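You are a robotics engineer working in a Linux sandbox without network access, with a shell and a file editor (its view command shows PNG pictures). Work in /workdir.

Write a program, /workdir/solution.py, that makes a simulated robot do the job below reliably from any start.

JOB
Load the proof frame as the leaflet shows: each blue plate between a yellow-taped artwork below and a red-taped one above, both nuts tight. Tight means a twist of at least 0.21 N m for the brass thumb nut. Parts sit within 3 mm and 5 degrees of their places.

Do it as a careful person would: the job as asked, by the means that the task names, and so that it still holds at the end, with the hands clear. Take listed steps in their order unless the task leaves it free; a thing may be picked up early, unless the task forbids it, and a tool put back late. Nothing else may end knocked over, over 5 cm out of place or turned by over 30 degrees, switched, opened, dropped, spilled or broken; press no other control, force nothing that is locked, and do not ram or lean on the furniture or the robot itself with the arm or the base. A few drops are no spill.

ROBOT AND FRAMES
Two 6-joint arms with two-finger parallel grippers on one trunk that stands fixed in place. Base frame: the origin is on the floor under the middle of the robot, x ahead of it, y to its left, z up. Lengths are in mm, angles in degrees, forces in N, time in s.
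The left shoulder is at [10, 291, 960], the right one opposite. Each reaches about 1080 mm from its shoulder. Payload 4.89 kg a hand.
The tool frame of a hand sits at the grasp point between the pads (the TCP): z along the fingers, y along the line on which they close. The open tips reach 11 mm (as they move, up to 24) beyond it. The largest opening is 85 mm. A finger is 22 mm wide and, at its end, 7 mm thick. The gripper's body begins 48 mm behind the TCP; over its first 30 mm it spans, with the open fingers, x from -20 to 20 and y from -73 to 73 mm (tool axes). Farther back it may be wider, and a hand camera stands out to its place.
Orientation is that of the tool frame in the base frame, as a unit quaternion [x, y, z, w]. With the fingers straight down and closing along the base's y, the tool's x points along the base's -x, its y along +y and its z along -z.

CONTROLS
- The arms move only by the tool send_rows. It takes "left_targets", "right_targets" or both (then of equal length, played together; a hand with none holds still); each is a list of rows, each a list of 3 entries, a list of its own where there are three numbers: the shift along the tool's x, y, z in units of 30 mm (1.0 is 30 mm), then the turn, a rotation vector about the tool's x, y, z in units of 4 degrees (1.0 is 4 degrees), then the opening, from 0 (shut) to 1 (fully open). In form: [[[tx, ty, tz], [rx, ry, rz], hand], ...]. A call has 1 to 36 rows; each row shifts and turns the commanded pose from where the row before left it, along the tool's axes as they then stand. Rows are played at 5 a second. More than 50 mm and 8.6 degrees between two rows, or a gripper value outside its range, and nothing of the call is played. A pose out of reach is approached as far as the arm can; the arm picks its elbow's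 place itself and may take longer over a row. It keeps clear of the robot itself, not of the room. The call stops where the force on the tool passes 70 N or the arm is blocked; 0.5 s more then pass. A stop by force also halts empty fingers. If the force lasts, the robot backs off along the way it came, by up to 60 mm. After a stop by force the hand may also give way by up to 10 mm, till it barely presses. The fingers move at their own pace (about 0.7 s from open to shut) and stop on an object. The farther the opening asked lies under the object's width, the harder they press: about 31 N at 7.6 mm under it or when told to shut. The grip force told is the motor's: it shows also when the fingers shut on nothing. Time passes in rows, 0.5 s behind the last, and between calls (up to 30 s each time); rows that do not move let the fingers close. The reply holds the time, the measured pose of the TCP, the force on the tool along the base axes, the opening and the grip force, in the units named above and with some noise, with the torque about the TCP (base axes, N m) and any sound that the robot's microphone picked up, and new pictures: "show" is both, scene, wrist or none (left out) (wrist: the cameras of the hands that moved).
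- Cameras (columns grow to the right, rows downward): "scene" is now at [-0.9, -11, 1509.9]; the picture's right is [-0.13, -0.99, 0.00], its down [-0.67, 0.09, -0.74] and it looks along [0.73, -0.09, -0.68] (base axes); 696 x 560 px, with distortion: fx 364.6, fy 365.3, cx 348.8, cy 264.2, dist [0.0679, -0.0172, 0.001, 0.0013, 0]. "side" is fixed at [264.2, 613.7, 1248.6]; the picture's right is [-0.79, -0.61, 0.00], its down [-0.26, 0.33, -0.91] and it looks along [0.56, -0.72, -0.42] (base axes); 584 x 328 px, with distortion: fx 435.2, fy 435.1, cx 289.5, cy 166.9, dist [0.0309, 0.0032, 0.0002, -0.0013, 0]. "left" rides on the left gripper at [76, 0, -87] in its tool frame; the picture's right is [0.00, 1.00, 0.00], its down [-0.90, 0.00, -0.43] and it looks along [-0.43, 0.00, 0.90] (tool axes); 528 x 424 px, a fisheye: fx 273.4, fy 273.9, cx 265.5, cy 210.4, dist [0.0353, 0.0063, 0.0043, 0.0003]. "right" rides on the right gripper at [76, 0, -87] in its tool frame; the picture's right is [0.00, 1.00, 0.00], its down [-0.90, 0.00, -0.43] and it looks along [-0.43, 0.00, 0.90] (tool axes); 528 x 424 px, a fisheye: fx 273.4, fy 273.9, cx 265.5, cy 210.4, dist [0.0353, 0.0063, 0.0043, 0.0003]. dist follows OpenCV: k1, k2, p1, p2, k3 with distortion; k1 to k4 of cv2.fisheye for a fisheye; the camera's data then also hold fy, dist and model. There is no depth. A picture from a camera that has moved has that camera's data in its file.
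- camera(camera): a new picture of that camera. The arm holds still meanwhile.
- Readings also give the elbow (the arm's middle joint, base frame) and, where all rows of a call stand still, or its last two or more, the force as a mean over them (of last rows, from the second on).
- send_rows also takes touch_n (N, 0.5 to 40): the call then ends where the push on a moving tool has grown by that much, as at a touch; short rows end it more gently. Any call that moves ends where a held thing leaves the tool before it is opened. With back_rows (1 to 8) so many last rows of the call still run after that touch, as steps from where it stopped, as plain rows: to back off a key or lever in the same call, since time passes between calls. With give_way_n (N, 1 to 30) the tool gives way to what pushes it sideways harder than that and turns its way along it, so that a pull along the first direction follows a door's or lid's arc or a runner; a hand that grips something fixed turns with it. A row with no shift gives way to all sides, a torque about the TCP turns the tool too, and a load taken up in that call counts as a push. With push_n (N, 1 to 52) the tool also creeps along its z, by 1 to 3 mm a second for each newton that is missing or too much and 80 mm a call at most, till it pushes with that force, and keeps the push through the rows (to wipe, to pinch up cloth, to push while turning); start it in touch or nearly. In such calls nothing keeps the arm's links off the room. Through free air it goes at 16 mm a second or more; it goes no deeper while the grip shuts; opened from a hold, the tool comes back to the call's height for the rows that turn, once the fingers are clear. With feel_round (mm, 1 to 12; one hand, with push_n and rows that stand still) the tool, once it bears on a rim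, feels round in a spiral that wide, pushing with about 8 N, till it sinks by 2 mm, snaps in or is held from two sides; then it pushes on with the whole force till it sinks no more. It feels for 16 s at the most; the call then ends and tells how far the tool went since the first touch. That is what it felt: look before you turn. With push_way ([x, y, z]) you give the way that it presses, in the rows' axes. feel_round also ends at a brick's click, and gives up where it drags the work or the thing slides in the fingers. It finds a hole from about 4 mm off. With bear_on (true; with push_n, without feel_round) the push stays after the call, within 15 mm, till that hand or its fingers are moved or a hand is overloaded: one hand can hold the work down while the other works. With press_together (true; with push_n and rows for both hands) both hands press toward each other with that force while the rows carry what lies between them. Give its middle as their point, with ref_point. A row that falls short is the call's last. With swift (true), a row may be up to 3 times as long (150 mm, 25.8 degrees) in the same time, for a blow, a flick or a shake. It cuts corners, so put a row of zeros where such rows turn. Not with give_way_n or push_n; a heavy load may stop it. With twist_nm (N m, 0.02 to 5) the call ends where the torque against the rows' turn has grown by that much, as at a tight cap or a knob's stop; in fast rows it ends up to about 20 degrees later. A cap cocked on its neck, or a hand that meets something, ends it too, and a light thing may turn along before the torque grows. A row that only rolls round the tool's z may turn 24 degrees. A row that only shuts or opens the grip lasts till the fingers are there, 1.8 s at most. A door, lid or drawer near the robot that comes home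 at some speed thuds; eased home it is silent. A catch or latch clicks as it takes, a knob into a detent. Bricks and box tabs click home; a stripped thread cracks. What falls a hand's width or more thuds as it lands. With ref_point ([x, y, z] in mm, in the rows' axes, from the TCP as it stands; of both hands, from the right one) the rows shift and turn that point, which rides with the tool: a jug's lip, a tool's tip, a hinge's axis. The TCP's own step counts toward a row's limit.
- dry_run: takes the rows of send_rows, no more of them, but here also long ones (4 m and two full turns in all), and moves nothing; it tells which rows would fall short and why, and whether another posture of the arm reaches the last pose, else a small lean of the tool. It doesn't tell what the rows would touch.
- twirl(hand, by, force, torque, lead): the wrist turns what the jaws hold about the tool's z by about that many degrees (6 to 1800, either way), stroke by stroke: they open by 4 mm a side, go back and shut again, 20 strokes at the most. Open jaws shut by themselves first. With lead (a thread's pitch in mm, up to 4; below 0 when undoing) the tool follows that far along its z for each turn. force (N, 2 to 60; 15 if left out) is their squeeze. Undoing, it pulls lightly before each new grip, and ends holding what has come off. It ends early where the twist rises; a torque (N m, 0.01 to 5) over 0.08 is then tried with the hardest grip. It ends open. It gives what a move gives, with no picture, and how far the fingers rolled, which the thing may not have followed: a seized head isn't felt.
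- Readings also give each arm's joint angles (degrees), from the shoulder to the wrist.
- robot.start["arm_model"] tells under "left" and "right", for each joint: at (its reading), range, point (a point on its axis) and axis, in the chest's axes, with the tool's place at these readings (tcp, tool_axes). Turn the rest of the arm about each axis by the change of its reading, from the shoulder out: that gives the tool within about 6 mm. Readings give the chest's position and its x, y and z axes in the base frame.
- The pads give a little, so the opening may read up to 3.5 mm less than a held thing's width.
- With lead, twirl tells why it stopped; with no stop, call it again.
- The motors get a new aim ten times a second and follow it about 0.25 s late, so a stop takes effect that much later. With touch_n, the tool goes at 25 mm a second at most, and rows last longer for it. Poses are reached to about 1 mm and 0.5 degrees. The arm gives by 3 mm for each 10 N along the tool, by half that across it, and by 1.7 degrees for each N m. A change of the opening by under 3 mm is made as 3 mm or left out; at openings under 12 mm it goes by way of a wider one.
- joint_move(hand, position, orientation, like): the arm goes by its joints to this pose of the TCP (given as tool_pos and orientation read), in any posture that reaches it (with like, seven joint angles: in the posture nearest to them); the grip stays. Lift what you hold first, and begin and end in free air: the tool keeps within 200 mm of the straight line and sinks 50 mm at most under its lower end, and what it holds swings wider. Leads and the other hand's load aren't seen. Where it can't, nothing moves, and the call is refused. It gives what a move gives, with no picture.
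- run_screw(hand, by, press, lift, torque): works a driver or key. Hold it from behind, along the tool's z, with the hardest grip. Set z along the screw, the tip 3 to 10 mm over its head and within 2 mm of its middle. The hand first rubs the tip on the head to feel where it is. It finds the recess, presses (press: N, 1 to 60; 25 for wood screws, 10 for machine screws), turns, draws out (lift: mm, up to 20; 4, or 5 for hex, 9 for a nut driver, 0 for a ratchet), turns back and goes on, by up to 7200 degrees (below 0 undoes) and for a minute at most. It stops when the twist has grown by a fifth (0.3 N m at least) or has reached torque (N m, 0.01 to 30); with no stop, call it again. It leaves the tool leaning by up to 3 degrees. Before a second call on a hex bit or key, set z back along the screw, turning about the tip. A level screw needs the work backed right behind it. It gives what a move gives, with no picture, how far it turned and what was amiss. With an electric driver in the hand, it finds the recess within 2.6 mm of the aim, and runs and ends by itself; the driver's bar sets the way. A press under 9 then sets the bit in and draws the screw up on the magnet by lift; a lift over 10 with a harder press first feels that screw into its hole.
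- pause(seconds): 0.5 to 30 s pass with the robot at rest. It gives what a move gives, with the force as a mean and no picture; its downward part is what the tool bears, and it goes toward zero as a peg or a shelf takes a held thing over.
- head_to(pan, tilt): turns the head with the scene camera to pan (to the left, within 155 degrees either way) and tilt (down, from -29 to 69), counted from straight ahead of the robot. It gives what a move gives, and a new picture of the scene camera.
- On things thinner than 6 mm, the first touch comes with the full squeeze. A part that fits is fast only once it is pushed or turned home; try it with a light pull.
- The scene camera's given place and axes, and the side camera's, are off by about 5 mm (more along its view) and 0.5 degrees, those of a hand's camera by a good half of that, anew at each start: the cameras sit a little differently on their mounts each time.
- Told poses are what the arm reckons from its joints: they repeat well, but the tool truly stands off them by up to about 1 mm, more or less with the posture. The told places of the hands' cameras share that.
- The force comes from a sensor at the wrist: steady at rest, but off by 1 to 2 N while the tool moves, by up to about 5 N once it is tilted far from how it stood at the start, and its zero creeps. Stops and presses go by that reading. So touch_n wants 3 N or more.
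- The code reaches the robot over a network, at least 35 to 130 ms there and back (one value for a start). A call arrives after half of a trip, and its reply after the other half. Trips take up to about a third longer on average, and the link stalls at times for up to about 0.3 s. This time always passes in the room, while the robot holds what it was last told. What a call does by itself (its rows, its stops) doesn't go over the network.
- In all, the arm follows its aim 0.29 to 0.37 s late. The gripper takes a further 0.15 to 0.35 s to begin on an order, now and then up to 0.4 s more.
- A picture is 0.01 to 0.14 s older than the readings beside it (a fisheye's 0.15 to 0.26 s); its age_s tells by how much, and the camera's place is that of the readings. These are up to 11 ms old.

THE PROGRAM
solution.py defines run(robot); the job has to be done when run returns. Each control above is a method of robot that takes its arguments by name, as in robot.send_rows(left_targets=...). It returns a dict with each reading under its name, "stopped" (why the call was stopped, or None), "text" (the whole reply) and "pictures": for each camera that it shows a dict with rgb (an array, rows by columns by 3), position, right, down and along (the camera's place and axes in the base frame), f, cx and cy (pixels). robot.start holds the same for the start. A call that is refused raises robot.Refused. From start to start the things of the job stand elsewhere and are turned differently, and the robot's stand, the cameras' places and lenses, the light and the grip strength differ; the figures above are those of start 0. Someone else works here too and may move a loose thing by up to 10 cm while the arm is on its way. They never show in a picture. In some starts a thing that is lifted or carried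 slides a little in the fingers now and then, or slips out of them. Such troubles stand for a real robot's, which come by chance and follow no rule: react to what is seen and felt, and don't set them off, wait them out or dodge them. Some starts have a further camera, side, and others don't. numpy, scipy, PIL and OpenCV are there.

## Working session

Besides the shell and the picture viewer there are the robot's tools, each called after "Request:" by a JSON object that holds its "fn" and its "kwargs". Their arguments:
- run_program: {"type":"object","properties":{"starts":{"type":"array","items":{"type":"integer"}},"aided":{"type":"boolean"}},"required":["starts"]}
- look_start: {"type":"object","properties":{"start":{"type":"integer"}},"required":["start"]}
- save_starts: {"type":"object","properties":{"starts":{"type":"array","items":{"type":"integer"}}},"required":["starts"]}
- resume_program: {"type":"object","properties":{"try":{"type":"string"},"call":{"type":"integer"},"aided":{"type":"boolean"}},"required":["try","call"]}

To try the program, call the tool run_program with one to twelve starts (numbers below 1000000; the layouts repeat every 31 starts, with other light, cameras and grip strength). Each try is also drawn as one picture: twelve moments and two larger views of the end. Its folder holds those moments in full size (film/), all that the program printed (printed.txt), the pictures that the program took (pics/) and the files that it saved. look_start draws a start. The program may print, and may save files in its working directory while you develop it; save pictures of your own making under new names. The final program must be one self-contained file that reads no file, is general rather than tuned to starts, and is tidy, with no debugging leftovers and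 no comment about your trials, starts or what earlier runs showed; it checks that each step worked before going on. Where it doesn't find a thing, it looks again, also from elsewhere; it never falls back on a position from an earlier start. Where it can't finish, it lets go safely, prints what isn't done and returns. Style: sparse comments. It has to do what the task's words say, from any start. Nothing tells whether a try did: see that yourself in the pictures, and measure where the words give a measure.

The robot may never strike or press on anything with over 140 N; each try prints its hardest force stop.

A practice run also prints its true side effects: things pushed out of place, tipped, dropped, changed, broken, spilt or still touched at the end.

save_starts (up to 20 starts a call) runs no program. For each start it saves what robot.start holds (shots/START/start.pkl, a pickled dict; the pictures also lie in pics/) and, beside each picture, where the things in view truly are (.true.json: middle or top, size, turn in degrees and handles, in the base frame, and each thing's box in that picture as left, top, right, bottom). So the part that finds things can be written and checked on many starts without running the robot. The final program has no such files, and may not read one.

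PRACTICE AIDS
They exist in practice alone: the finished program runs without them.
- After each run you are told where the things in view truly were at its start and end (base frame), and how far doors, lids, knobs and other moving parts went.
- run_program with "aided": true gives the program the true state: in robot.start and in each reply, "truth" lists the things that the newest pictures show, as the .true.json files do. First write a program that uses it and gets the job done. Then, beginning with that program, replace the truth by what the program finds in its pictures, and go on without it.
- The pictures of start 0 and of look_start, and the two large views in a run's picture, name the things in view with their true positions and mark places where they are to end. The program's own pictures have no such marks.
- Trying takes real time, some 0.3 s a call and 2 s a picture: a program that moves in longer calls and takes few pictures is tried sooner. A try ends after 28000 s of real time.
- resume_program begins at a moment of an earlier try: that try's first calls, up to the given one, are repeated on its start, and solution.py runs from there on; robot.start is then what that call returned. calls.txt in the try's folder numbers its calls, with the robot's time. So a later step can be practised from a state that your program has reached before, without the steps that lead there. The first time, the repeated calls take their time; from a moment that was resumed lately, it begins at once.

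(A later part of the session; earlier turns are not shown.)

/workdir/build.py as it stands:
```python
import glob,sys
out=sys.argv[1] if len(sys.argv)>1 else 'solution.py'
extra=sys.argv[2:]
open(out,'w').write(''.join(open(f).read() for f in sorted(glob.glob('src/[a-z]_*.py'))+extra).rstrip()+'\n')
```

```bash
cd /workdir; cat src/f_bench.py
```

```text
# ---------------------------------------------------------------- getting round the bench

PARKED = {'left': hand_pose((450, 500, 1000)), 'right': hand_pose((340, -330, 860))}
CRUISE = 85.
COUNT = {'meter': 1, 'nut': 2, 'yellow': 2, 'blue': 2, 'red': 2}


def fallen(kind):
    """The heights and rolls at which a flat part may lie after a fall."""
    rests = [(height, 0) for height in (8, 25, 42, 55)] + [(0, roll) for roll in (-55, -30, 30, 55)]
    return [] if kind in ROUND else rests + [(8, 180)] * (kind in ARTWORKS)


def best_find(finds, good, name):
    """The best pose that a series of looks finds. The series ends with the first good fit."""
    best, most = None, 0
    for found in finds:
        best, most = max([(best, most)] + found, key=lambda f: f[1])
        if most > good:
            break
    if best is None:
        raise Trouble(f'{name} is not in sight')
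    return best


class Bench:
    """What stands on the bench, and how the arms move and look above it."""

    def __init__(self, robot):
        self.robot = robot
        self.arms = {hand: Arm(robot, hand) for hand in HANDS}
        self.arm = self.arms['right']
        self.base = self.holder = None
        self.fixtures, self.loose, self.seated, self.tight = [], [], [], []
        self.lookouts, self.tried, self.failed = [], [], []
        self.margin = MARGIN
        self.stage = self.wanted = self.last_seen = None
        self.wall = self.front = -np.inf

    def placed(self):
        return [Thing(kind, self.base.T @ seat) for kind, seat in self.seated]

    def things(self):
        return [self.base] + self.fixtures + self.loose + self.placed()

    def in_hand(self):
        return [Thing(self.arm.held.kind, self.arm.carried())] if self.arm.held else []

    def hands(self):
        return sorted(HANDS, key=lambda hand: hand != self.arm.hand)

    def nearest_hand(self, p):
        return max(HANDS, key=lambda hand: spare_reach(hand, hand_pose(p)) + 60 * (hand == self.arm.hand))

    def within_reach(self, T):
        T = shifted(T, [0, max(0, self.wall - 3 - wrist_of(T)[1]), 0])
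        while spare_reach(self.arm.hand, T) < 1:
            back = (SHOULDER[self.arm.hand] - wrist_of(T)) * [1, 1, 0]
            T = shifted(T, 2 * back / norm(back))
        return T

    def follow(self, *goals, **options):
        """Moves along a route, bent inward where it leaves the arm's reach."""
        step = 30. if self.arm.held else 45.
        self.arm.move(*map(self.within_reach, self.arm.path(goals, step - 4, 7.)), step=step, **options)

    def relief(self, *without):
        things = [thing for thing in self.things() if thing not in without and thing.kind not in without]
        return Relief(things, self.arm.level, self.front, self.margin)

    def floor(self, kind):
        """What a fallen round part may rest on. It rolls under loose sheets."""
        things = [self.base] + [thing for thing in self.fixtures + self.placed() if thing.kind not in (kind, 'leaflet')]
        return Relief(things, self.arm.level)

    def at_height(self, T, height):
        """T with the lowest point of the hand and its load at this height above the bench."""
        return raised(T, self.arm.level + height - self.arm.lowest(T))

    def headroom(self, route):
        """How high to travel along a route: a load is carried no higher than it has to be."""
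        if not self.arm.held:
            return CRUISE
        relief, points = self.relief(), self.arm.points()
        clearance = 26 if self.arm.held.kind == 'lid' else 14
        return min(CRUISE, clearance + max(relief.lift_to_clear(apply(self.at_height(T, 0), points))
                                           for T in self.arm.path(route, 12, 4)))

    def travel(self, goal, opening=None):
        """Up, across above everything on the way, and gently down to the goal."""
        arm, route = self.arm, [goal]
        if arm.held and abs(yaw_and_lean(goal)[0] - yaw_and_lean(arm.aim)[0]) > 45:
            spot = goal[:3, 3] - (50, 0, 0)
            route = [pose(spot, arm.aim[:3, :3]), pose(spot, goal[:3, :3]), goal]
        elif arm.held and arm.held.kind in LAYERS and arm.aim[0, 3] > goal[0, 3] + 20:
            route = [pose((goal[0, 3], *arm.aim[1:3, 3]), arm.aim[:3, :3]), goal]
        if arm.held and not arm.holds_flat():
            route = arm.path(route, 1000, 19)
        height = self.headroom(route)
        start, *route = (max(T, self.at_height(T, height), key=lambda T: T[2, 3]) for T in [arm.aim] + route)
        if start[2, 3] > arm.aim[2, 3] + 2:
            self.follow(start)
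        if opening is not None:
            arm.asked = opening
        if route[-1][2, 3] > goal[2, 3] + 2:
            self.follow(*route)
            self.follow(goal, rest=2, touch_n=6)
        else:
            self.follow(*route, rest=2)

    def use(self, hand):
        if hand != self.arm.hand:
            self.travel(PARKED[self.arm.hand], 85)
            self.arm = self.arms[hand]
            self.relevel()
        return self.arm

    def relevel(self):
        """Each arm reckons the bench's height a little differently."""
        rise = self.arm.level - self.base.T[2, 3]
        for thing in [self.base] + self.fixtures + self.loose:
            thing.T = raised(thing.T, rise)

    def look_from(self, p, yaw=0., lean=(0, 0), most_lean=20):
        """A picture with the hand at p, leaning or staying short if that is too far."""
        back = (SHOULDER[self.arm.hand] - p)[:2]
        for extra in range(0, most_lean + 1, 5):
            T = hand_pose(p, yaw, lean + extra * back / norm(back))
            if spare_reach(self.arm.hand, T) > 3:
                break
        self.travel(T, None if self.arm.held else 85)
        return hide(self.arm.look(), self.in_hand())

    def sight_base(self):
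        """The frame's base as the head camera sees it."""
        views = (View(self.robot.head_to(pan=pan, tilt=tilt)['pictures']['scene'])
                 for pan, tilt in ((-12, 42), (-30, 42), (8, 42), (-12, 30)))
        finds = (find(view, 'base', BENCH, (820, -100), (250, 500), 3, .35, 3.) for view in views)
        return Thing('base', best_find(finds, .55, 'the frame'))

    def calibrate(self):
        """Measures the hand camera's mount and the bench's height on the frame's base."""
        arm, side = self.arm, SIDE[self.arm.hand]
        for attempt in range(3):
            shots = [((-25, 10, 190), 0, 0), ((-25, 170, 190), 0, 0), ((0, 95, 115), -90, 0), ((0, 95, 115), 0, -20),
                     ((0, 95, 115), 90, 0)]
            views = [self.look_from(self.base.T[:3, 3] + (x - 20 * attempt, y * side, z), yaw, (lean, 0))
                     for (x, y, z), yaw, lean in shots]
            for T, _ in find(views[0], 'base', BENCH, self.base.T[:2, 3], 40 + 50 * attempt, 2, .4, 3.)[:1]:
                mount, T, share = calibrate(views, arm.mount, T, OUTLINE['base'])
                if share > .7 - .1 * attempt:
                    arm.mount, arm.level = mount, T[2, 3]
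                    self.relevel()
                    self.base.T = T
                    self.lookouts += [(arm.hand, view) for view in views[:2]]
                    return
        raise Trouble(f'the {arm.hand} camera does not make out the frame')

    def fit_base(self, views, T, reaches=(4, 2)):
        over = [Thing(kind, T @ seat) for kind, seat in self.seated] + self.in_hand() + self.known('lid')
        views = [hide(view, over) for view in views]
        return fit(views, T, OUTLINE['base'], (0, 1, 5), reaches, (1, 1, 1, .3, .3, .3), .12)

    def check_base(self, views):
        """Keeps the pose of the base up to date. False if it does not show where it was."""
        T, share = self.fit_base(views, self.base.T)
        if share > .5:
            self.base.T = T
        return share > .5

    def base_in(self, view):
        """The poses at which a picture may show the base. Its long edges also fit a little way off."""
        last = self.base.T
        fits = [self.fit_base([view], last)]
        for T, _ in find(view, 'base', self.arm.level, last[:2, 3], 130, 4, .25, 3.):
            T = T @ flat(0, 0, 0, 180 * (T[:3, 0] @ last[:3, 0] < 0))
            fits += [self.fit_base([view], T @ pose((x, 0, 0)), (8, 4, 2)) for x in (-12, 0, 12)]
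        return [(T, share) for T, share in fits if share > .5]

    def find_base(self):
        offsets = (-25, 0, 200), (-60, 80 * SIDE[self.arm.hand], 260), (-110, 0, 150)
        finds = (self.base_in(self.look_from(self.base.T[:3, 3] + offset)) for offset in offsets)
        self.base.T = best_find(finds, .75, 'the frame')

    def scan(self, view, lost=None):
        """Brings the list of loose parts up to date with a picture from high above. A lost one may lie in any way."""
        centre = view.T[:2, 3] + 110 * view.T[:2, 2] / norm(view.T[:2, 2])
        for kind, count in (COUNT | {'lid': 1} if lost == 'lid' else COUNT).items():
            places = [thing.T for thing in self.placed() if thing.kind == kind]
            if len(places) == count:
                continue
            rests = [(0, 0)] if kind in ROUND else [(8, 0)] if kind != lost else fallen(kind)
            least = .74 if kind in LAYERS else .62
            highest = STUD_TOP + 5 if kind == lost else DECK + 14
            found = [T for T, _ in find(view, kind, self.arm.level, centre, (230, 300), 4, least, rests=rests)
                     if all(apart(T, place) > 25 for place in places) and share_in_view(view, kind, T) > .75
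                     and -8 < underside(Thing(kind, T)) - self.arm.level < highest]
            for thing in self.known(kind):
                gone = share_in_view(view, kind, thing.T) == 1 and refit([view], kind, thing.T)[1] < .3
                if gone or any(apart(T, thing.T) < 25 or count == 1 for T in found):
                    self.loose.remove(thing)
            self.loose += [Thing(kind, T) for T in found[:count]]

    def known(self, kind):
        return [thing for thing in self.loose if thing.kind == kind]

    def sockets(self):
        return [self.holder.T @ pose((x, 0, 0)) for x in SOCKETS]

    def in_holder(self, thing):
        return thing.kind == 'pin' and any(norm((T - thing.T)[:3, 3]) < 3 for T in self.sockets())

    def find_near_base(self, kind, height, offset, extent, good):
        """The pose of the lid or of the holder, at a height above the bench and about this offset from the base."""
        p = self.base.T[:3, 3]
        views = (hide(self.look_from(p + place), [self.base])
                 for place in ((0, 0, 190), (-60, 50, 230), (30, -40, 170), (-90, 90, 150)))
        finds = (find(view, kind, self.arm.level + height, p[:2] + offset, extent, 4, good - .2) for view in views)
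        return best_find(finds, good, f'the {NAME[kind]}')

    def check_holder(self, view):
        """Keeps the poses of the holder and of the pins in it up to date."""
        T, share = refit([view], 'holder', self.holder.T)
        if share < .7:
            found = self.find_near_base('holder', 0, (0, 0), 260, .75)
            T = T if apart(T, found) < 2.5 else found
        for pin in [pin for pin in self.loose if self.in_holder(pin)]:
            pin.T = T @ inverse(self.holder.T) @ pin.T
        self.holder.T = T

    def look_round(self, thing):
        """Measures a round part that may lie in any way. False if it is not there."""
        middle = middle_of(thing)
        above = np.r_[middle[:2], max(middle[2] + 60, self.arm.level + 78)]
        views = [self.look_from(above + offset, most_lean=30) for offset in ((20, -60, 0), (20, 60, 0), (65, 0, 0))]
        standing_pin = thing.kind == 'pin' and tilt_of(thing.T) < 1
        guesses = self.floor(thing.kind).guesses(thing.kind, middle[:2], 5 if standing_pin else 14)
        T, share = locate(views, thing.kind, guesses[guesses[:, 1, 2] == 1] if standing_pin else guesses)
        faint = share < (.25 if thing.kind != 'pin' else .02 if standing_pin else .07)
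        if faint or self.is_mounted(Thing(thing.kind, T)):
            return False
        thing.T = T
        return True

    def is_mounted(self, thing):
        """Whether what looks like a loose round part is a seated one, or a stud that resembles a pin."""
        places = [other.T for other in self.placed() if other.kind == thing.kind]
        places += [self.base.T @ pose((x, 0, 0)) for x in STUDS if thing.kind == 'pin']
        return any(norm(middle_of(thing)[:2] - T[:2, 3]) < .8 * SIZE[thing.kind][1] for T in places)

    def on_rails(self, views, T):
        """The lid's pose if it lies level on rails."""
        return fit(views, flat(*T[:2, 3], self.arm.level + RAIL_TOP, yaw_of(T)), OUTLINE['lid'])[0]

    def survey_middle(self):
        """Finds the lid on its stand and the holder of the pins."""
        view = self.look_from(self.base.T[:3, 3] + (0, 0, 190))
        self.scan(view)
        lid = self.on_rails([view], self.find_near_base('lid', RAIL_TOP, (120, 0), (90, 140), .72))
        self.holder = Thing('holder', self.find_near_base('holder', 0, (0, 0), 260, .75))
        stand = flat(*lid[:2, 3], self.arm.level, yaw_of(lid) + 180 * (lid[0, 1] < 0))
        self.fixtures += [self.holder, Thing('stand', stand), Thing('leaflet', stand @ LEAFLET_BEHIND_STAND)]
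        self.loose += [Thing('lid', lid)] + [Thing('pin', T) for T in self.sockets()]
        self.wall = stand[1, 3] - 265

    def survey_side(self):
        """Finds the sheets and their rack on the side of the arm in use."""
        side, racks = SIDE[self.arm.hand], []
        for x, y, z in ((-70, 270, 250), (30, 300, 230), (-30, 220, 200)):
            view = self.look_from(self.base.T[:3, 3] + (x, y * side, z), most_lean=5)
            self.lookouts.append((self.arm.hand, view))
            self.scan(view)
            sheets = [thing for thing in self.loose
                      if thing.kind in LAYERS and (thing.T - self.base.T)[1, 3] * side > 150]
            if sheets:
                centre = self.base.T[0, 3], np.median([thing.T[1, 3] for thing in sheets])
                opaque = [self.base] + self.known('blue')
                racks.append(find_rack(hide(view, opaque), self.arm.level, centre, 0))
            if len(sheets) >= 3 and len(racks) >= 2:
                break
        T, share = max(racks, key=lambda f: f[1], default=(None, 0))
        if share > .15:
            self.fixtures.append(Thing('rack', T))

    def find_front(self):
        """Measures where the bench's front edge is."""
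        edge = line((0, 90, 0), (0, -90, 0), BRIGHT)
        for y in (-140, 0, 140):
            T = flat(self.holder.T[0, 3] - 80, self.holder.T[1, 3] + y, self.arm.level)
            view = self.look_from(T[:3, 3] + (130, 0, 150))
            T, share = fit([view], T, edge, (0,), (30, 12, 4, 2))
            if share > .8:
                self.front = T[0, 3]
                return
        raise Trouble("the bench's edge is not in sight")

    def survey(self):
        for hand in HANDS:
            self.arm = self.arms[hand]
            self.travel(PARKED[hand], 85)
        self.base = self.sight_base()
        self.wall = self.base.T[1, 3] - 228
        self.calibrate()
        self.survey_middle()
        self.survey_side()
        self.use('left')
        self.calibrate()
        self.survey_side()

    def count_pins(self):
        """Looks which sockets of the holder have a pin."""
        self.use(self.nearest_hand(self.holder.T[:3, 3]))
        view = self.look_from(self.holder.T[:3, 3] + (10, 0, 130))
        self.check_holder(view)
        self.loose = [thing for thing in self.loose if not self.in_holder(thing)]
        self.loose += [Thing('pin', T) for T in self.sockets() if is_filled(view, raised(T, 12))]

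    def pick_out(self, kind, pictures):
        """Looks for a tumbled round part in pairs of pictures from the survey and from now."""
        others = [thing for thing in self.things() if thing.kind in ROUND + ('leaflet',)]
        if kind == 'pin':
            others += [Thing('pin', T) for T in self.sockets()]
            sights = [(hide(view, others, 5), changes(before, view, self.arm.level)) for before, view in pictures]
        else:
            sheets = [thing for thing in self.loose if thing.kind in LAYERS]
            views = [hide(view, others + sheets) for _, view in pictures]
            sights = [(view, tint(view, kind)) for view in views]
        guesses = self.floor(kind).guesses(kind, self.base.T[:2, 3] - (20, 0), (200, 440), 2.5)
        for thing in others:
            guesses = guesses[norm(guesses[:, 0, :2] - thing.T[:2, 3]) > 10]
        guesses = likeliest(sights, kind, guesses)
        for guess in sorted(guesses, key=lambda guess: sum(norm(guess[0] - p) < 12 for p in self.tried))[:3]:
            self.tried.append(guess[0])
            thing = Thing(kind, round_pose(kind, *guess))
            self.use(self.nearest_hand(guess[0] + 70 * UP))
            if self.look_round(thing):
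                self.loose.append(thing)
                return

    def sweep(self, kind):
        """Looks for a part that has gone missing, from all the places of the survey."""
        count, pictures = len(self.known(kind)), []
        if kind == 'pin':
            self.count_pins()
        hands = self.hands()
        for hand, before in sorted(self.lookouts, key=lambda lookout: hands.index(lookout[0])):
            if len(self.known(kind)) > count:
                return
            self.use(hand)
            self.travel(before.tool, 85)
            view = self.arm.look()
            pictures.append((before, view))
            self.scan(view, kind)
        if kind in ROUND and len(self.known(kind)) <= count:
            self.pick_out(kind, pictures)
        for x, side in itertools.product((50, -90), (1, -1)):
            if kind not in ROUND and len(self.known(kind)) <= count:
                p = self.base.T[:3, 3] + (x, 150 * side, 190)
                self.use(self.nearest_hand(p))
                self.scan(self.look_from(p, -90 * side), kind)
        if len(self.known(kind)) <= count:
            raise Trouble(f'a {NAME[kind]} is nowhere in sight')
```

```bash
cd /workdir; cat src/a_geom.py src/d_arm.py; sed -n 1,110p src/c_parts.py; cat dbg.py; cat runs/070_start20/printed.txt | head; cat runs/070_start23/printed.txt | head -5
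```

```text
"""Loads the proof frame: meter, pins, artworks and plates, lid, thumb nuts."""
import collections
import contextlib
import copy
import functools
import heapq
import itertools
import math

import cv2
import numpy as np
from scipy import ndimage
from scipy.optimize import least_squares, nnls
from scipy.spatial.distance import cdist
from scipy.spatial.transform import Rotation

HANDS = ('left', 'right')
SIDE = {'left': 1, 'right': -1}
SHOULDER = {hand: np.array([60., 420. * SIDE[hand], 960.]) for hand in HANDS}
BENCH = 740.
UP = np.array([0., 0., 1.])
DOWN = np.diag([-1., 1., -1.])


# ---------------------------------------------------------------- geometry

def turn(vector):
    return Rotation.from_rotvec(vector, degrees=True).as_matrix()


def turn_vector(R):
    return Rotation.from_matrix(R).as_rotvec(degrees=True)


def pose(p=(0, 0, 0), R=np.eye(3)):
    T = np.eye(4)
    T[:3, :3], T[:3, 3] = R, p
    return T


def flat(x, y, z, yaw=0.):
    return pose((x, y, z), turn([0, 0, yaw]))


def yaw_of(T):
    return np.degrees(np.arctan2(T[1, 0], T[0, 0]))


def tilt_of(T):
    return np.degrees(np.arccos(np.clip(T[2, 2], -1, 1)))


def wrap(angle):
    return (angle + 180) % 360 - 180


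def apply(T, P):
    return np.asarray(P, float) @ T[:3, :3].T + T[:3, 3]


def inverse(T):
    return pose(-T[:3, :3].T @ T[:3, 3], T[:3, :3].T)


def nudge(T, step):
    """T shifted and turned along its own axes."""
    return T @ pose(step[:3], turn(step[3:6]))


def shifted(T, offset):
    return pose(T[:3, 3] + offset, T[:3, :3])


def raised(T, height):
    return shifted(T, height * UP)


def norm(v):
    return np.linalg.norm(v, axis=-1)


def apart(A, B):
    return norm(A[:2, 3] - B[:2, 3])



# ---------------------------------------------------------------- arms

class Trouble(Exception):
    """A step went wrong and may be tried again."""


def leaning(lean):
    """The turn that tips the wrist toward the horizontal vector lean by its length in degrees."""
    return turn([-lean[1], lean[0], 0])


def hand_pose(p, yaw=0., lean=(0, 0)):
    """At yaw 0 the jaws close along y and the camera is on the robot's side."""
    return pose(p, leaning(lean) @ turn([0, 0, yaw]) @ DOWN)


def yaw_and_lean(T):
    back = -T[:3, 2]
    lean = back[:2] / (norm(back[:2]) + 1e-12) * np.degrees(np.arccos(np.clip(back[2], -1, 1)))
    return yaw_of(leaning(lean).T @ T[:3, :3] @ DOWN), lean


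def wrist_of(T):
    return T[..., :3, 3] - 242 * T[..., :3, 2]


def spare_reach(hand, T, lift=0.):
    """How much farther the elbow could stretch at these tool poses."""
    d = wrist_of(T) + lift * UP - SHOULDER[hand]
    heading = np.arctan2(d[..., 1], d[..., 0]) + SIDE[hand] * np.arcsin(134 / np.maximum(norm(d[..., :2]), 135))
    ahead = np.stack([np.cos(heading), np.sin(heading), 0 * heading], -1)
    link = np.cross(np.cross(UP, ahead), T[..., :3, 2])
    link *= (np.sign((link * ahead).sum(-1)) / norm(link))[..., None]
    d = d - 100 * link
    return 812 - np.hypot((d * ahead).sum(-1), d[..., 2])


def grip_width(kind, hold):
    """The width between the jaws, which may also take a round part by its ends and a flat one by its faces."""
    _, width, height = SIZE[kind]
    if kind in ROUND:
        return height if abs(hold[2, 1]) > .7 else width
    return np.abs(hold[1:3, 1]) @ (width, height)


def by_faces(kind, hold):
    return kind not in ROUND and abs(hold[2, 1]) > .7


class Arm:
    """One arm: its readings, its moves and what it holds."""

    def __init__(self, robot, hand):
        self.robot, self.hand = robot, hand
        self.update(robot.start)
        self.aim = self.T
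        self.asked = min(self.opening, 85.)
        self.mount = inverse(self.T) @ camera_pose(robot.start['pictures'][hand])
        self.level = BENCH
        self.held = None
        self.hold = None

    def update(self, reply):
        def reading(name):
            return reply.get(f'{self.hand}_{name}')

        self.T = pose(reading('tool_pos'), Rotation.from_quat(reading('orientation')).as_matrix())
        self.opening = reading('opening')
        self.force, self.moment = np.array(reading('force'), float), np.array(reading('moment'), float)
        joints = reading('joint angles')
        self.roll = SIDE[self.hand] * (joints[6] - joints[0])
        self.stopped = reply.get('stopped')

    def command(self, name, **arguments):
        reply = getattr(self.robot, name)(**arguments)
        self.update(reply)
        self.aim = self.T
        return reply

    def play(self, poses, openings=None, **options):
        """Sends the poses as rows. True if they ran to their end."""
        steps = list(zip(poses, [self.asked] * len(poses) if openings is None else openings))
        for first in range(0, len(steps), 36):
            rows, aim = [], self.aim
            for T, self.asked in steps[first:first + 36]:
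                step = inverse(aim) @ T
                rows.append([list(step[:3, 3] / 30), list(turn_vector(step[:3, :3]) / 4), self.asked / 85])
                aim = T
            self.command('send_rows', **{self.hand + '_targets': rows}, **options)
            if self.stopped:
                return False
            if 'push_n' not in options:
                error = inverse(aim) @ self.T
                share = 1. if norm(error[:3, 3]) > 3 else .25
                self.aim = nudge(aim, share * np.r_[error[:3, 3], turn_vector(error[:3, :3])])
        return True

    def path(self, goals, step=40., angle=8.):
        """Poses through the goals that keep a held thing level and never roll the wrist through its back side."""
        upright = np.eye(4)
        if self.holds_flat():
            upright = pose(R=self.hold[:3, :3].T @ turn([0, 0, yaw_and_lean(self.hold)[0]]) @ DOWN)
        start = self.aim[:3, 3]
        yaw0, lean0 = yaw_and_lean(self.aim @ upright)
        yaw0 = self.roll + wrap(yaw0 - self.roll)
        poses = []
        for goal in goals:
            yaw1, lean1 = yaw_and_lean(goal @ upright)
            if abs(wrap(yaw1 - yaw0)) < 20:
                yaw1 = yaw0 + wrap(yaw1 - yaw0)
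            shift = goal[:3, 3] - start
            n = int(max(norm(shift) / step, (abs(yaw1 - yaw0) + norm(lean1 - lean0)) / angle)) + 1
            poses += [hand_pose(start + s * shift, yaw0 + s * (yaw1 - yaw0), lean0 + s * (lean1 - lean0)) @ upright.T
                      for s in np.arange(1, n + 1) / n]
            start, yaw0, lean0 = goal[:3, 3], yaw1, lean1
        return poses

    def move(self, *goals, step=40., rest=0, **options):
        """A move through free air."""
        if not self.play(self.path(goals, step) + [goals[-1]] * rest, **options):
            raise Trouble(f'the {self.hand} arm {self.stopped}')

    def feel(self, goal, force=4., step=3.):
        """A slow move that ends at a touch. True if it touched."""
        return not self.play(self.path([goal], step, 2.), touch_n=force)

    def grip(self, opening, rows=3):
        self.play([self.aim] * rows, [float(np.clip(opening, 0, 85))] * rows)

    def press(self, force, rows=6, **options):
        """Pushes straight down."""
        self.play([self.aim] * rows, push_n=force, push_way=list(-self.aim[2, :3]), **options)

    def look(self):
        picture = self.robot.camera(camera=self.hand)['pictures'][self.hand]
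        return View(picture, self.T, self.mount, self.opening)

    def grips(self, width):
        return abs(self.opening - width) < 4.5

    def keeps_hold(self):
        return bool(self.held) and self.grips(grip_width(self.held.kind, self.hold))

    def holds_flat(self):
        """Whether a flat part is held by its edges with its face up."""
        return bool(self.held) and self.held.kind not in ROUND and self.hold[2, 2] < -.3

    def carried(self):
        """The pose of the held thing."""
        return self.T @ inverse(self.hold)

    def points(self):
        """Points all over the hand and its load, in the tool frame."""
        if not self.held:
            return gripper_points(56)
        load = block_points(Thing(self.held.kind, inverse(self.hold)).blocks())
        return np.vstack([gripper_points(round(self.opening)), load])

    def lowest(self, T):
        return (self.points() @ T[2, :3]).min() + T[2, 3]

# ---------------------------------------------------------------- the parts

# A part's frame lies under its middle: x along its length, y toward its register holes.
PEDESTALS = (-95., 95.)
PIN_HOLES = (-156., -34., 34., 156.)
STUDS = (-182., 182.)
SOCKETS = (-67.5, -22.5, 22.5, 67.5)
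HOLE_Y, FLOOR, DECK, STUD_TOP, RAIL_TOP = 16., 12.5, 29., 61., 14.
LAYERS = ('yellow', 'blue', 'red')
ARTWORKS = ('yellow', 'red')
SIZE = {'yellow': (140, 56, 3), 'blue': (140, 56, 1), 'red': (140, 56, 3), 'lid': (394, 56, 8),
        'pin': (8, 8, 34), 'meter': (31.5, 31.5, 21), 'nut': (28.5, 28.5, 15)}
ROUND = ('pin', 'meter', 'nut')
NAME = {'yellow': 'yellow-taped artwork', 'blue': 'blue plate', 'red': 'red-taped artwork', 'lid': 'lid',
        'pin': 'register pin', 'meter': 'light meter', 'nut': 'thumb nut', 'holder': 'holder of the pins'}

WARM = np.array([.55, 0, -.55])
GLASS = np.array([-.3, .5, .25])
DECKS = [np.vstack([rectangle(x - 70.1, x + 70.1, -24.1, 24.1, DECK, BRIGHT, 16)]
                   + [circle(x + side, HOLE_Y, DECK, 3.9, DARK, -18) for side in (-61, 61)]) for x in PEDESTALS]
RIM = np.vstack([rectangle(-204.9, 204.9, -47.9, 47.9, 11.9, DARK, 12, 5),
                 rectangle(-203.9, 203.9, -47.4, 47.4, 1.9, DARK, -10, 5),
                 rectangle(-55.2, 55.2, -46.1, -31.8, 13.3, BRIGHT, step=2)])
TAPES = np.vstack([rectangle(x - 9.1, x + 9.1, -28.3, 9.1, 2.7, WARM) for x in (-61.1, 61.1)])
PRINT = np.vstack([circle(x, 0, 3, r, tone, span=(-135, 145))
                   for x in (-25.5, 25.5) for r, tone in ((21.9, DARK), (16.2, BRIGHT))])
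OUTLINE = {
    'base': np.vstack(DECKS + [RIM]),
    'yellow': np.vstack([TAPES, PRINT]),
    'red': np.vstack([TAPES, PRINT]),
    'blue': np.vstack([rectangle(-70, 70, -28, 28, .8, -WARM)]
                      + [circle(x, HOLE_Y, .8, 4.25, WARM, count=20) for x in (-61, 61)]),
    'lid': np.vstack([rectangle(-196.8, 196.8, -28.1, 28.1, z, DARK, wall, 4) for z, wall in ((8, 8), (.3, -8))]
                     + [rectangle(-166.7, 166.7, -25, 25, z, GLASS, wall, 6) for z, wall in ((8, -8), (.3, 8))]
                     + [circle(x, 0, 8, 4.5, DARK, count=12) for x in STUDS]),
    'nut': np.vstack([circle(0, 0, 15, 14.05, WARM, 10, 36), circle(0, 0, 5.2, 14.05, WARM, -10, 36),
                      circle(0, 0, 15, 4.1, DARK, count=12)]),
    'meter': np.vstack([circle(0, 0, 20.2, 15.75, WARM, 20, 36), circle(0, 0, 1, 15.75, WARM, -20, 36),
                        circle(0, 0, 21.2, 10.8, -WARM), circle(0, 0, 21.2, 5.1, BRIGHT, count=16)]),
    'holder': np.vstack([rectangle(-79.8, 79.8, -12.45, 12.45, 12.1, BRIGHT, 12)]
                        + [circle(x, 0, 12.1, 4.6, DARK, -22) for x in SOCKETS]),
    'rack': np.vstack([rectangle(-140, 140, y - 5.1, y + 5.1, z, DARK, wall, 4)
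                       for y in (-40, 40) for z, wall in ((RAIL_TOP, 14), (.3, -14))]
                      + [line((x, -y, z), (x, y, z), DARK, wall, 2)
                         for x, y in ((132, -30), (138, 30)) for z, wall in ((6, 6), (.3, -6))]),
}

# Solid shapes, as boxes (x0, x1, y0, y1, z0, z1).
SOLID = {kind: [(-l / 2, l / 2, -w / 2, w / 2, 0, h)] for kind, (l, w, h) in SIZE.items()}
SOLID['base'] = ([(-205, 205, -48, 48, 0, 13), (-20, 20, -20, 20, 0, 21)]
                 + [(x - 70, x + 70, -24, 24, 0, DECK) for x in PEDESTALS]
                 + [(x - 12, x + 12, -19, 19, 0, 36.5) for x in STUDS]
                 + [(x - 4, x + 4, -4, 4, 0, STUD_TOP) for x in STUDS])
SOLID['rack'] = [(-140, 140, y - 5, y + 5, 0, RAIL_TOP) for y in (-40, 40)] + [(131, 139, -35, 35, 0, 6)]
SOLID['stand'] = [(x - 5, x + 5, -42, 42, 0, RAIL_TOP) for x in (-130, 130)] + [(-125, 125, -5, 5, 0, 6)]
SOLID['holder'] = [(-80, 80, -12.5, 12.5, 0, 12)]
SOLID['leaflet'] = [(-215, 215, 0, 330, -40, 0)]
LEAFLET_BEHIND_STAND = pose((0, 48, 0), turn([54, 0, 0]))


class Thing:
    def __init__(self, kind, T):
        self.kind, self.T = kind, T

    def blocks(self):
        return [apply(self.T, list(itertools.product(box[:2], box[2:4], box[4:]))) for box in SOLID[self.kind]]


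def rolled(kind, roll):
    """The pose of a flat part that is turned about its length and rests at height 0."""
    _, width, height = SIZE[kind]
    R = turn([roll, 0, 0])
    return pose((0, 0, abs(R[2, 1]) * width / 2 + max(-R[2, 2], 0) * height), R)


def face_up(kind, T):
    return T @ rolled(kind, 180) if T[2, 2] < 0 else T


def hide(view, things, margin=2):
    return view.without([block for thing in things for block in thing.blocks()], margin)


# ---------------------------------------------------------------- finding parts

def search(view, outline, level, centre, extent, count=4, yaws=(0, 360), cell=2.):
    """The level poses around centre at which the outline matches best."""
    size = norm(outline[:, :2]).max()
    points = outline[::max(1, len(outline) // 150)]
    pad = int(size / cell) + 2
    nx, ny = (int(e / cell) for e in np.broadcast_to(extent, 2))
    X, Y = np.meshgrid(centre[0] + cell * np.arange(-nx - pad, nx + pad + 1),
                       centre[1] + cell * np.arange(-ny - pad, ny + pad + 1))

    @functools.cache
    def plane(height):
        colour, seen = view.read(view.project(np.stack([X, Y, 0 * X + level + height], -1)))
        return colour, cv2.erode(seen.view(np.uint8), np.ones((3, 3))).astype(np.float32)

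    @functools.cache
    def edges(height, tone, direction):
        colour, seen = plane(height)
        smooth = cv2.GaussianBlur(colour @ np.float32(tone), (0, 0), .8)
        gx, gy = (cv2.Sobel(smooth, -1, *d) / -8 for d in ((1, 0), (0, 1)))
        a = np.float32(direction * np.pi / 8)
        match = (np.maximum(gx * np.cos(a) + gy * np.sin(a), 0) / (np.hypot(gx, gy) + .03)) ** 2 * seen
        return cv2.blur(cv2.dilate(match, np.ones((3, 3))), (2, 2)) + match - .4 * seen

    best = np.full((2 * ny + 1, 2 * nx + 1), -1e3, np.float32)


import time as _time, traceback as _tb, pickle as _pk
np.set_printoptions(precision=1, suppress=True, linewidth=200)
_LOG = []
_N = {'calls': 0, 'pics': 0, 'clock': 0}
def log(*a):
    line = f"[{_N['calls']} p{_N['pics']} {_N['clock']:.0f}s] " + ' '.join(str(x) for x in a)
    open('log.txt', 'a').write(line + '\n')
def _p(T): return f"{T[:3,3]} y{yaw_of(T):.1f} t{tilt_of(T):.1f}"
def _t(T):
    y, l = yaw_and_lean(T); return f"{T[:3,3]} y{y:.0f} l{l}"
class _Robot:
    def __init__(s, r): s.r = r; s.start = r.start; s.Refused = r.Refused
    def __getattr__(s, name):
        def call(**kw):
            rep = getattr(s.r, name)(**kw); _N['calls'] += 1; _N['clock'] = rep.get('clock', _N['clock'])
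            _N['pics'] += len(rep.get('pictures') or {})
            if rep.get('pictures'): _N['truth'] = rep.get('truth')
            opts = {k: v for k, v in kw.items() if 'targets' not in k and k != 'push_way'}
            if rep.get('stopped') or name == 'twirl':
                h = kw.get('hand') or ('left' if 'left_targets' in kw else 'right')
                log('   ', name, opts, rep[h + '_tool_pos'], 'F', rep[h + '_force'], 'op', rep[h + '_opening'], str(rep.get('stopped'))[:110], rep.get('fingers rolled', ''))
            extra = [l for l in rep.get('text', '').split('\n') if any(w in l.lower() for w in ('sound', 'heard', 'thud', 'short', 'reach'))]
            if extra: log('    TEXT', extra)
            return rep
        return call
def _wrap(cls, name, after=None, before=None):
    f = getattr(cls, name)
    def g(self, *a, **k):
        if before: log(before(self, *a, **k))
        r = f(self, *a, **k)
        if after:
            s = after(self, r, *a, **k)
            if s: log(s)
        return r
    setattr(cls, name, g)
_refit = refit
_QUIET = [0]
def refit(views, kind, T, reaches=(8, 4, 2)):
    r = _refit(views, kind, T, reaches)
    if not _QUIET[0]:
        d = inverse(T) @ r[0]; log('  refit', kind, _p(r[0]), 'd', d[:3, 3], turn_vector(d[:3, :3]), round(r[1], 2))
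    return r
_find = find
def find(view, kind, *a, **k):
    _QUIET[0] += 1; r = _find(view, kind, *a, **k); _QUIET[0] -= 1
    if r and (_N['calls'] > 45 or kind in ('base', 'lid', 'holder')): log('  find', kind, [f'{_p(T)} s{s:.2f}' for T, s in r])
    return r
_wrap(Bench, 'calibrate', lambda s, r: f'calibrated {s.arm.hand} {s.arm.mount[:3,3]} base {_p(s.base.T)}')
_wrap(Bench, 'survey', lambda s, r: 'survey ' + '; '.join(f'{t.kind} {_p(t.T)}' for t in s.fixtures + s.loose if t.kind != 'pin'))
_wrap(Bench, 'check_base', lambda s, r, *v: f'  base {r} {_p(s.base.T)}')
_wrap(Bench, 'find_base', lambda s, r: f'  find_base {_p(s.base.T)}')
_wrap(Bench, 'sweep', None, lambda s, *a: f'SWEEP {a}')
_wrap(Job, 'plan', lambda s, g, t, seat: 'NO PLAN' if not g else f'PUSH{"-DRAG" * bool(g.presses)} {t.kind} {_p(t.T)} -> {g.hand} {_t(g.tools[0])} goal {_p(g.goal)}' if isinstance(g, Push) else f'plan {t.kind} {_p(t.T)} -> {g.hand} c{g.cost:.0f} {_t(g.tool)} o{g.opening:.0f} hold{g.hold[:3,3]} goal {_p(g.goal)} end {_t(g.goal @ g.hold)}')
_wrap(Bench, 'look_round', lambda s, r, t: f'  look_round {t.kind} {r} {middle_of(t)} axis {t.T[:3,2]*10}')
_wrap(Bench, 'count_pins', lambda s, r: f'  count_pins {len(s.known("pin"))}')
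_locate = locate
def locate(*a):
    r = _locate(*a); log('  locate', a[1], _p(r[0]), round(r[1], 2)); return r
_likeliest = likeliest
def likeliest(*a):
    r = _likeliest(*a); log('  likeliest', a[1], [(g[0].round().tolist(), g[1].round(1).tolist()) for g in r]); return r
_wrap(Job, 'take', lambda s, r, t, seat: f'  took {t.kind} op {s.arm.opening} hold {s.arm.hold[:3,3]}')
_wrap(Job, 'set_aside', None, lambda s, *a: 'SET ASIDE')
_wrap(Job, 'recover', None, lambda s, *a: 'RECOVER')
def _ins(s, r, seat, g):
    if not s.arm.held: return
    e = inverse(g.goal) @ s.arm.carried(); return f'  insert {r} err {e[:3,3]} {turn_vector(e[:3,:3])}'
_wrap(Job, 'insert', _ins)
_wrap(Job, 'lies_right', lambda s, r, t, seat: f'  lies_right {t.kind} {r} {(inverse(s.base.T @ seat) @ t.T)[:3,3]}')
_wrap(Job, 'wrench', lambda s, r, T, tw: f'  wrench {tw} {r} z {s.arm.T[2,3]:.1f}')
_wrap(Job, 'nut_gap', lambda s, r, seat: f'  nut gap {r:.1f}')
def _lk(s, v):
    with open('views.pkl', 'ab') as f: _pk.dump((_N['pics'], s.hand, s.T, s.mount, s.opening, s.held and s.held.kind, s.hold), f)
_wrap(Arm, 'look', _lk)
def _save(s, step, *a):
    th = lambda t: (t.kind, t.T)
    st = dict(call=_N['calls'], hand=s.arm.hand, arms={h: (a.mount, a.level, a.asked) for h, a in s.arms.items()}, base=s.base.T, fixtures=[th(t) for t in s.fixtures],
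              loose=[th(t) for t in s.loose], seated=s.seated, tight=s.tight, wall=s.wall, front=s.front, looks=[(h, v.tool) for h, v in s.lookouts])
    with open('states.pkl', 'ab') as f: _pk.dump(st, f)
    return f'== {step.__name__} {a[0] if isinstance(a[0], str) else a[0][:3, 3]}'
_wrap(Job, 'attempt', None, _save)
def _restore(robot, folder, call):
    with open(f'/workdir/{folder}/states.pkl', 'rb') as f:
        st = _pk.load(f)
        while st['call'] != call: st = _pk.load(f)
    robot.start['pictures'] = {h: robot.r.camera(camera=h)['pictures'][h] for h in HANDS}
    j = Job(robot); _N['calls'] = call + 2; _N['pics'] = 2
    for h, a in j.arms.items(): a.mount, a.level, a.asked = st['arms'][h]
    j.arm = j.arms[st['hand']]; j.base = Thing('base', st['base'])
    j.fixtures, j.loose = ([Thing(*t) for t in st[k]] for k in ('fixtures', 'loose'))
    j.holder = [t for t in j.fixtures if t.kind == 'holder'][0]
    j.seated, j.tight, j.wall, j.front = st['seated'], st['tight'], st['wall'], st['front']
    import types
    j.lookouts = [(h, types.SimpleNamespace(tool=T)) for h, T in st.get('looks', [])]
    j.last_seen = j.base.T[:3, 3]
    return j
_T = Trouble.__init__
def _ti(self, *a): log('TROUBLE', *a); _T(self, *a)
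Trouble.__init__ = _ti
_run = run
def run(robot):
    t0 = _time.time()
    try: _run(_Robot(robot))
    except Exception: log(_tb.format_exc()); raise
    finally: log('end', round(_time.time() - t0), 'cpu', round(_time.process_time()))
_play = Arm.play
def _pl(s, poses, openings=None, **o):
    if s.opening is not None and not s.held and o.get('touch_n') in (5, 3) and not getattr(s, '_in', 0): s._f0 = s.force; s._in = 1
    r = _play(s, poses, openings, **o)
    if o.get('touch_n') == 12 and s.held: log('  weight', s.held.kind, (getattr(s, '_f0', s.force) - s.force).round(2)[2]); s._in = 0
    return r
Arm.play = _pl
Trying again: there is no safe way to take the yellow-taped artwork
Trying again: there is no safe way to take the yellow-taped artwork
Trying again: there is no safe way to take the yellow-taped artwork
Trying again: there is no safe way to take the yellow-taped artwork
Trying again: there is no safe way to take the yellow-taped artwork
Trying again: there is no safe way to take the yellow-taped artwork
Trying again: there is no safe way to take the yellow-taped artwork
Trying again: there is no safe way to take the yellow-taped artwork
Trying again: there is no safe way to take the yellow-taped artwork
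Trying again: there is no safe way to take the yellow-taped artwork
Trying again: the lid slipped out
Trying again: there is no safe way to take the lid
Trying again: there is no safe way to take the lid
Trying again: there is no safe way to take the lid
Trying again: there is no safe way to take the lid
```

View /workdir/runs/070_start20/film.png

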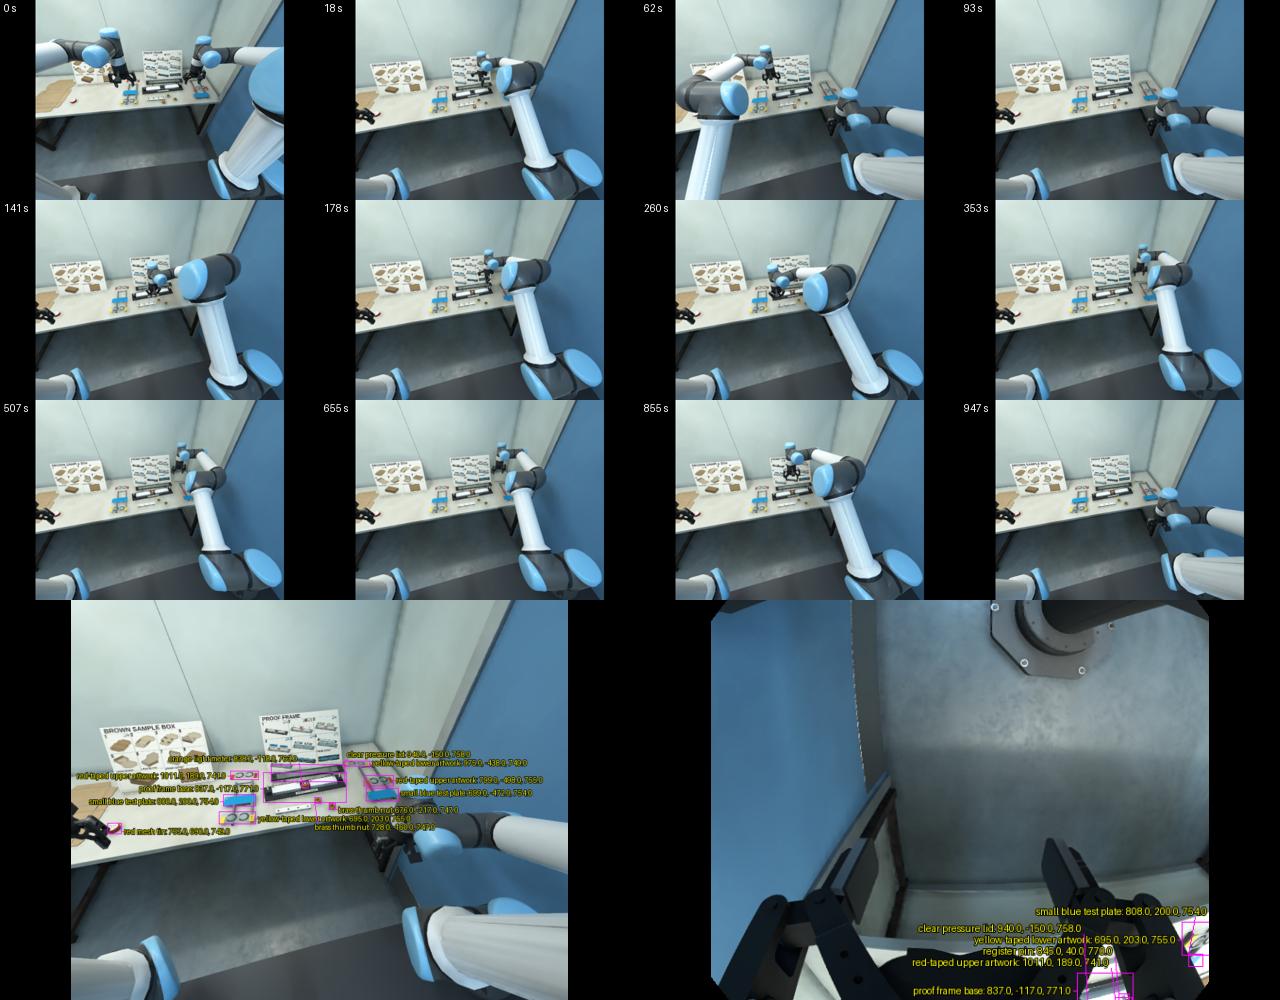

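View /workdir/runs/070_start23/film.png

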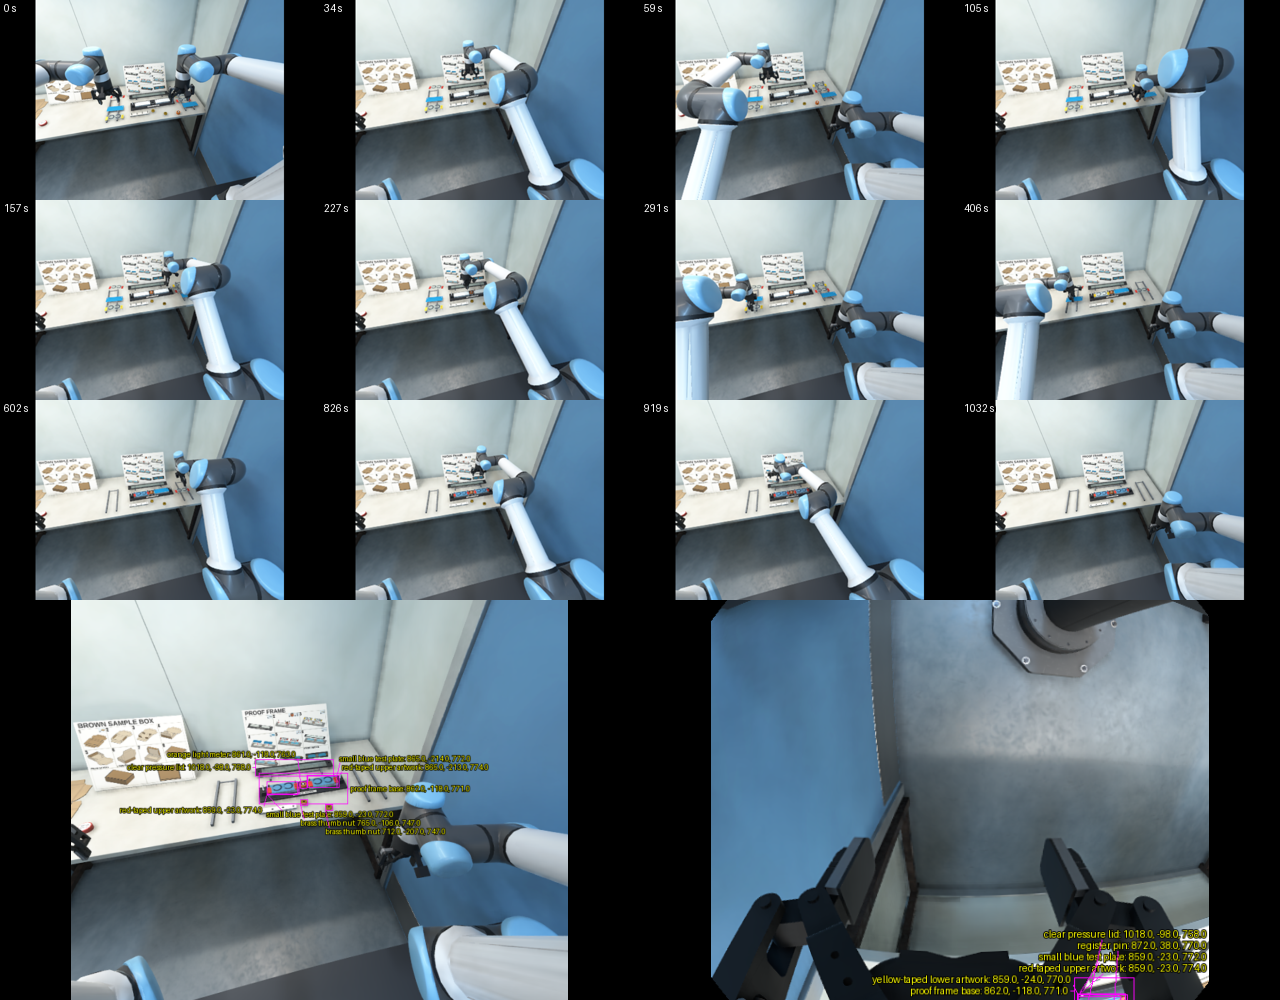

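```bash
cd /workdir; cp solution.py old/solution_clean_070.py; python build.py solution.py dbg.py; cat lg.sh cl.sh res.py tmp/go_stage.py tmp/st.py tmp/last.py; wc -l runs/070_start2[03]/calls.txt; df -h /workdir | tail -1; nproc
```

```text
#!/bin/bash
# lg.sh run from to [pattern]: compact log
awk -v a=$2 -v b=$3 '{c=substr($1,2)+0} c>=a && c<=b' runs/$1/log.txt | grep -E "${4:-.}" | grep -v "  base True" | sed -E 's/ +/ /g; s/ [0-9]+s\]/]/; s/stopped in row ([0-9]+) \([a-z ]+\): /r\1 /; s/the force on the tool changed by as much as was asked.*/touch/; s/; the commanded.*//; s/send_rows //; s/-0\.([] ])/0\1/g; s/\.0([] ,])/\1/g; s/([0-9])\.([] ])/\1\2/g' | cut -c1-${W:-175}
#!/bin/bash
# cl.sh run: short log
W=${W:-190} ./lg.sh $1 ${2:-0} ${3:-9999} | grep -v -E " (find|refit) nut " | awk '{k=$0; sub(/^\[[^]]*\] /,"",k); if(k!=p)print; p=k}' | head -${N:-36}
"""python res.py runs/X call [script.py]: builds a solution that goes on from a saved state; script defines go(job)"""
import sys, subprocess
body = open(sys.argv[3]).read() if len(sys.argv) > 3 else 'def go(job):\n    job.load()\n'
open('tmp/res_tail.py', 'w').write('\n' + body + f"""
def _run(robot):
    job = _restore(robot, {sys.argv[1]!r}, {int(sys.argv[2])})
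    try: go(job)
    except Trouble as t: print('Stopped', t)
    job.clear(); print(job.left_to_do())
""")
subprocess.run([sys.executable, 'build.py', 'solution.py', 'dbg.py', 'tmp/res_tail.py'])
def go(job):
    job.stage = next(kind for kind in SEATS if job.open_seats(kind))
    job.last_seen = job.arm.T[:3, 3]
    for _ in range(7):
        if job.open_seats(job.stage):
            job.attempt(job.bring, job.stage)
import sys; sys.path.insert(0,'.')
from lib import *
import pickle
from fake import Fake
def restore(folder, call):
    with open(f'/workdir/runs/{folder}/states.pkl','rb') as f:
        st=pickle.load(f)
        while st['call']!=call: st=pickle.load(f)
    j=Job(Fake(0))
    for h,a in j.arms.items(): a.mount,a.level,a.asked=st['arms'][h]
    j.arm=j.arms[st['hand']]; j.base=Thing('base',st['base'])
    j.fixtures,j.loose=([Thing(*t) for t in st[k]] for k in ('fixtures','loose'))
    j.holder=[t for t in j.fixtures if t.kind=='holder'][0]
    j.seated,j.tight,j.wall,j.front=st['seated'],st['tight'],st['wall'],st['front']
    return j
import sys; sys.path.insert(0,'.')
from rv import *
import ds,re
ims=[];lab=[]
for a in sys.argv[1:]:
    run,p=a.split(':'); V=Views('runs/'+run); ims.append(V.rgb(int(p))); lab.append(a)
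ds.mont(ims,'tmp/m.png',min(3,len(ims)),lab,s=1 if len(ims)<=6 else .8)
  301 runs/070_start20/calls.txt
  417 runs/070_start23/calls.txt
  718 total
/dev/vda        252G  2.3G   79G   3% /
2
```

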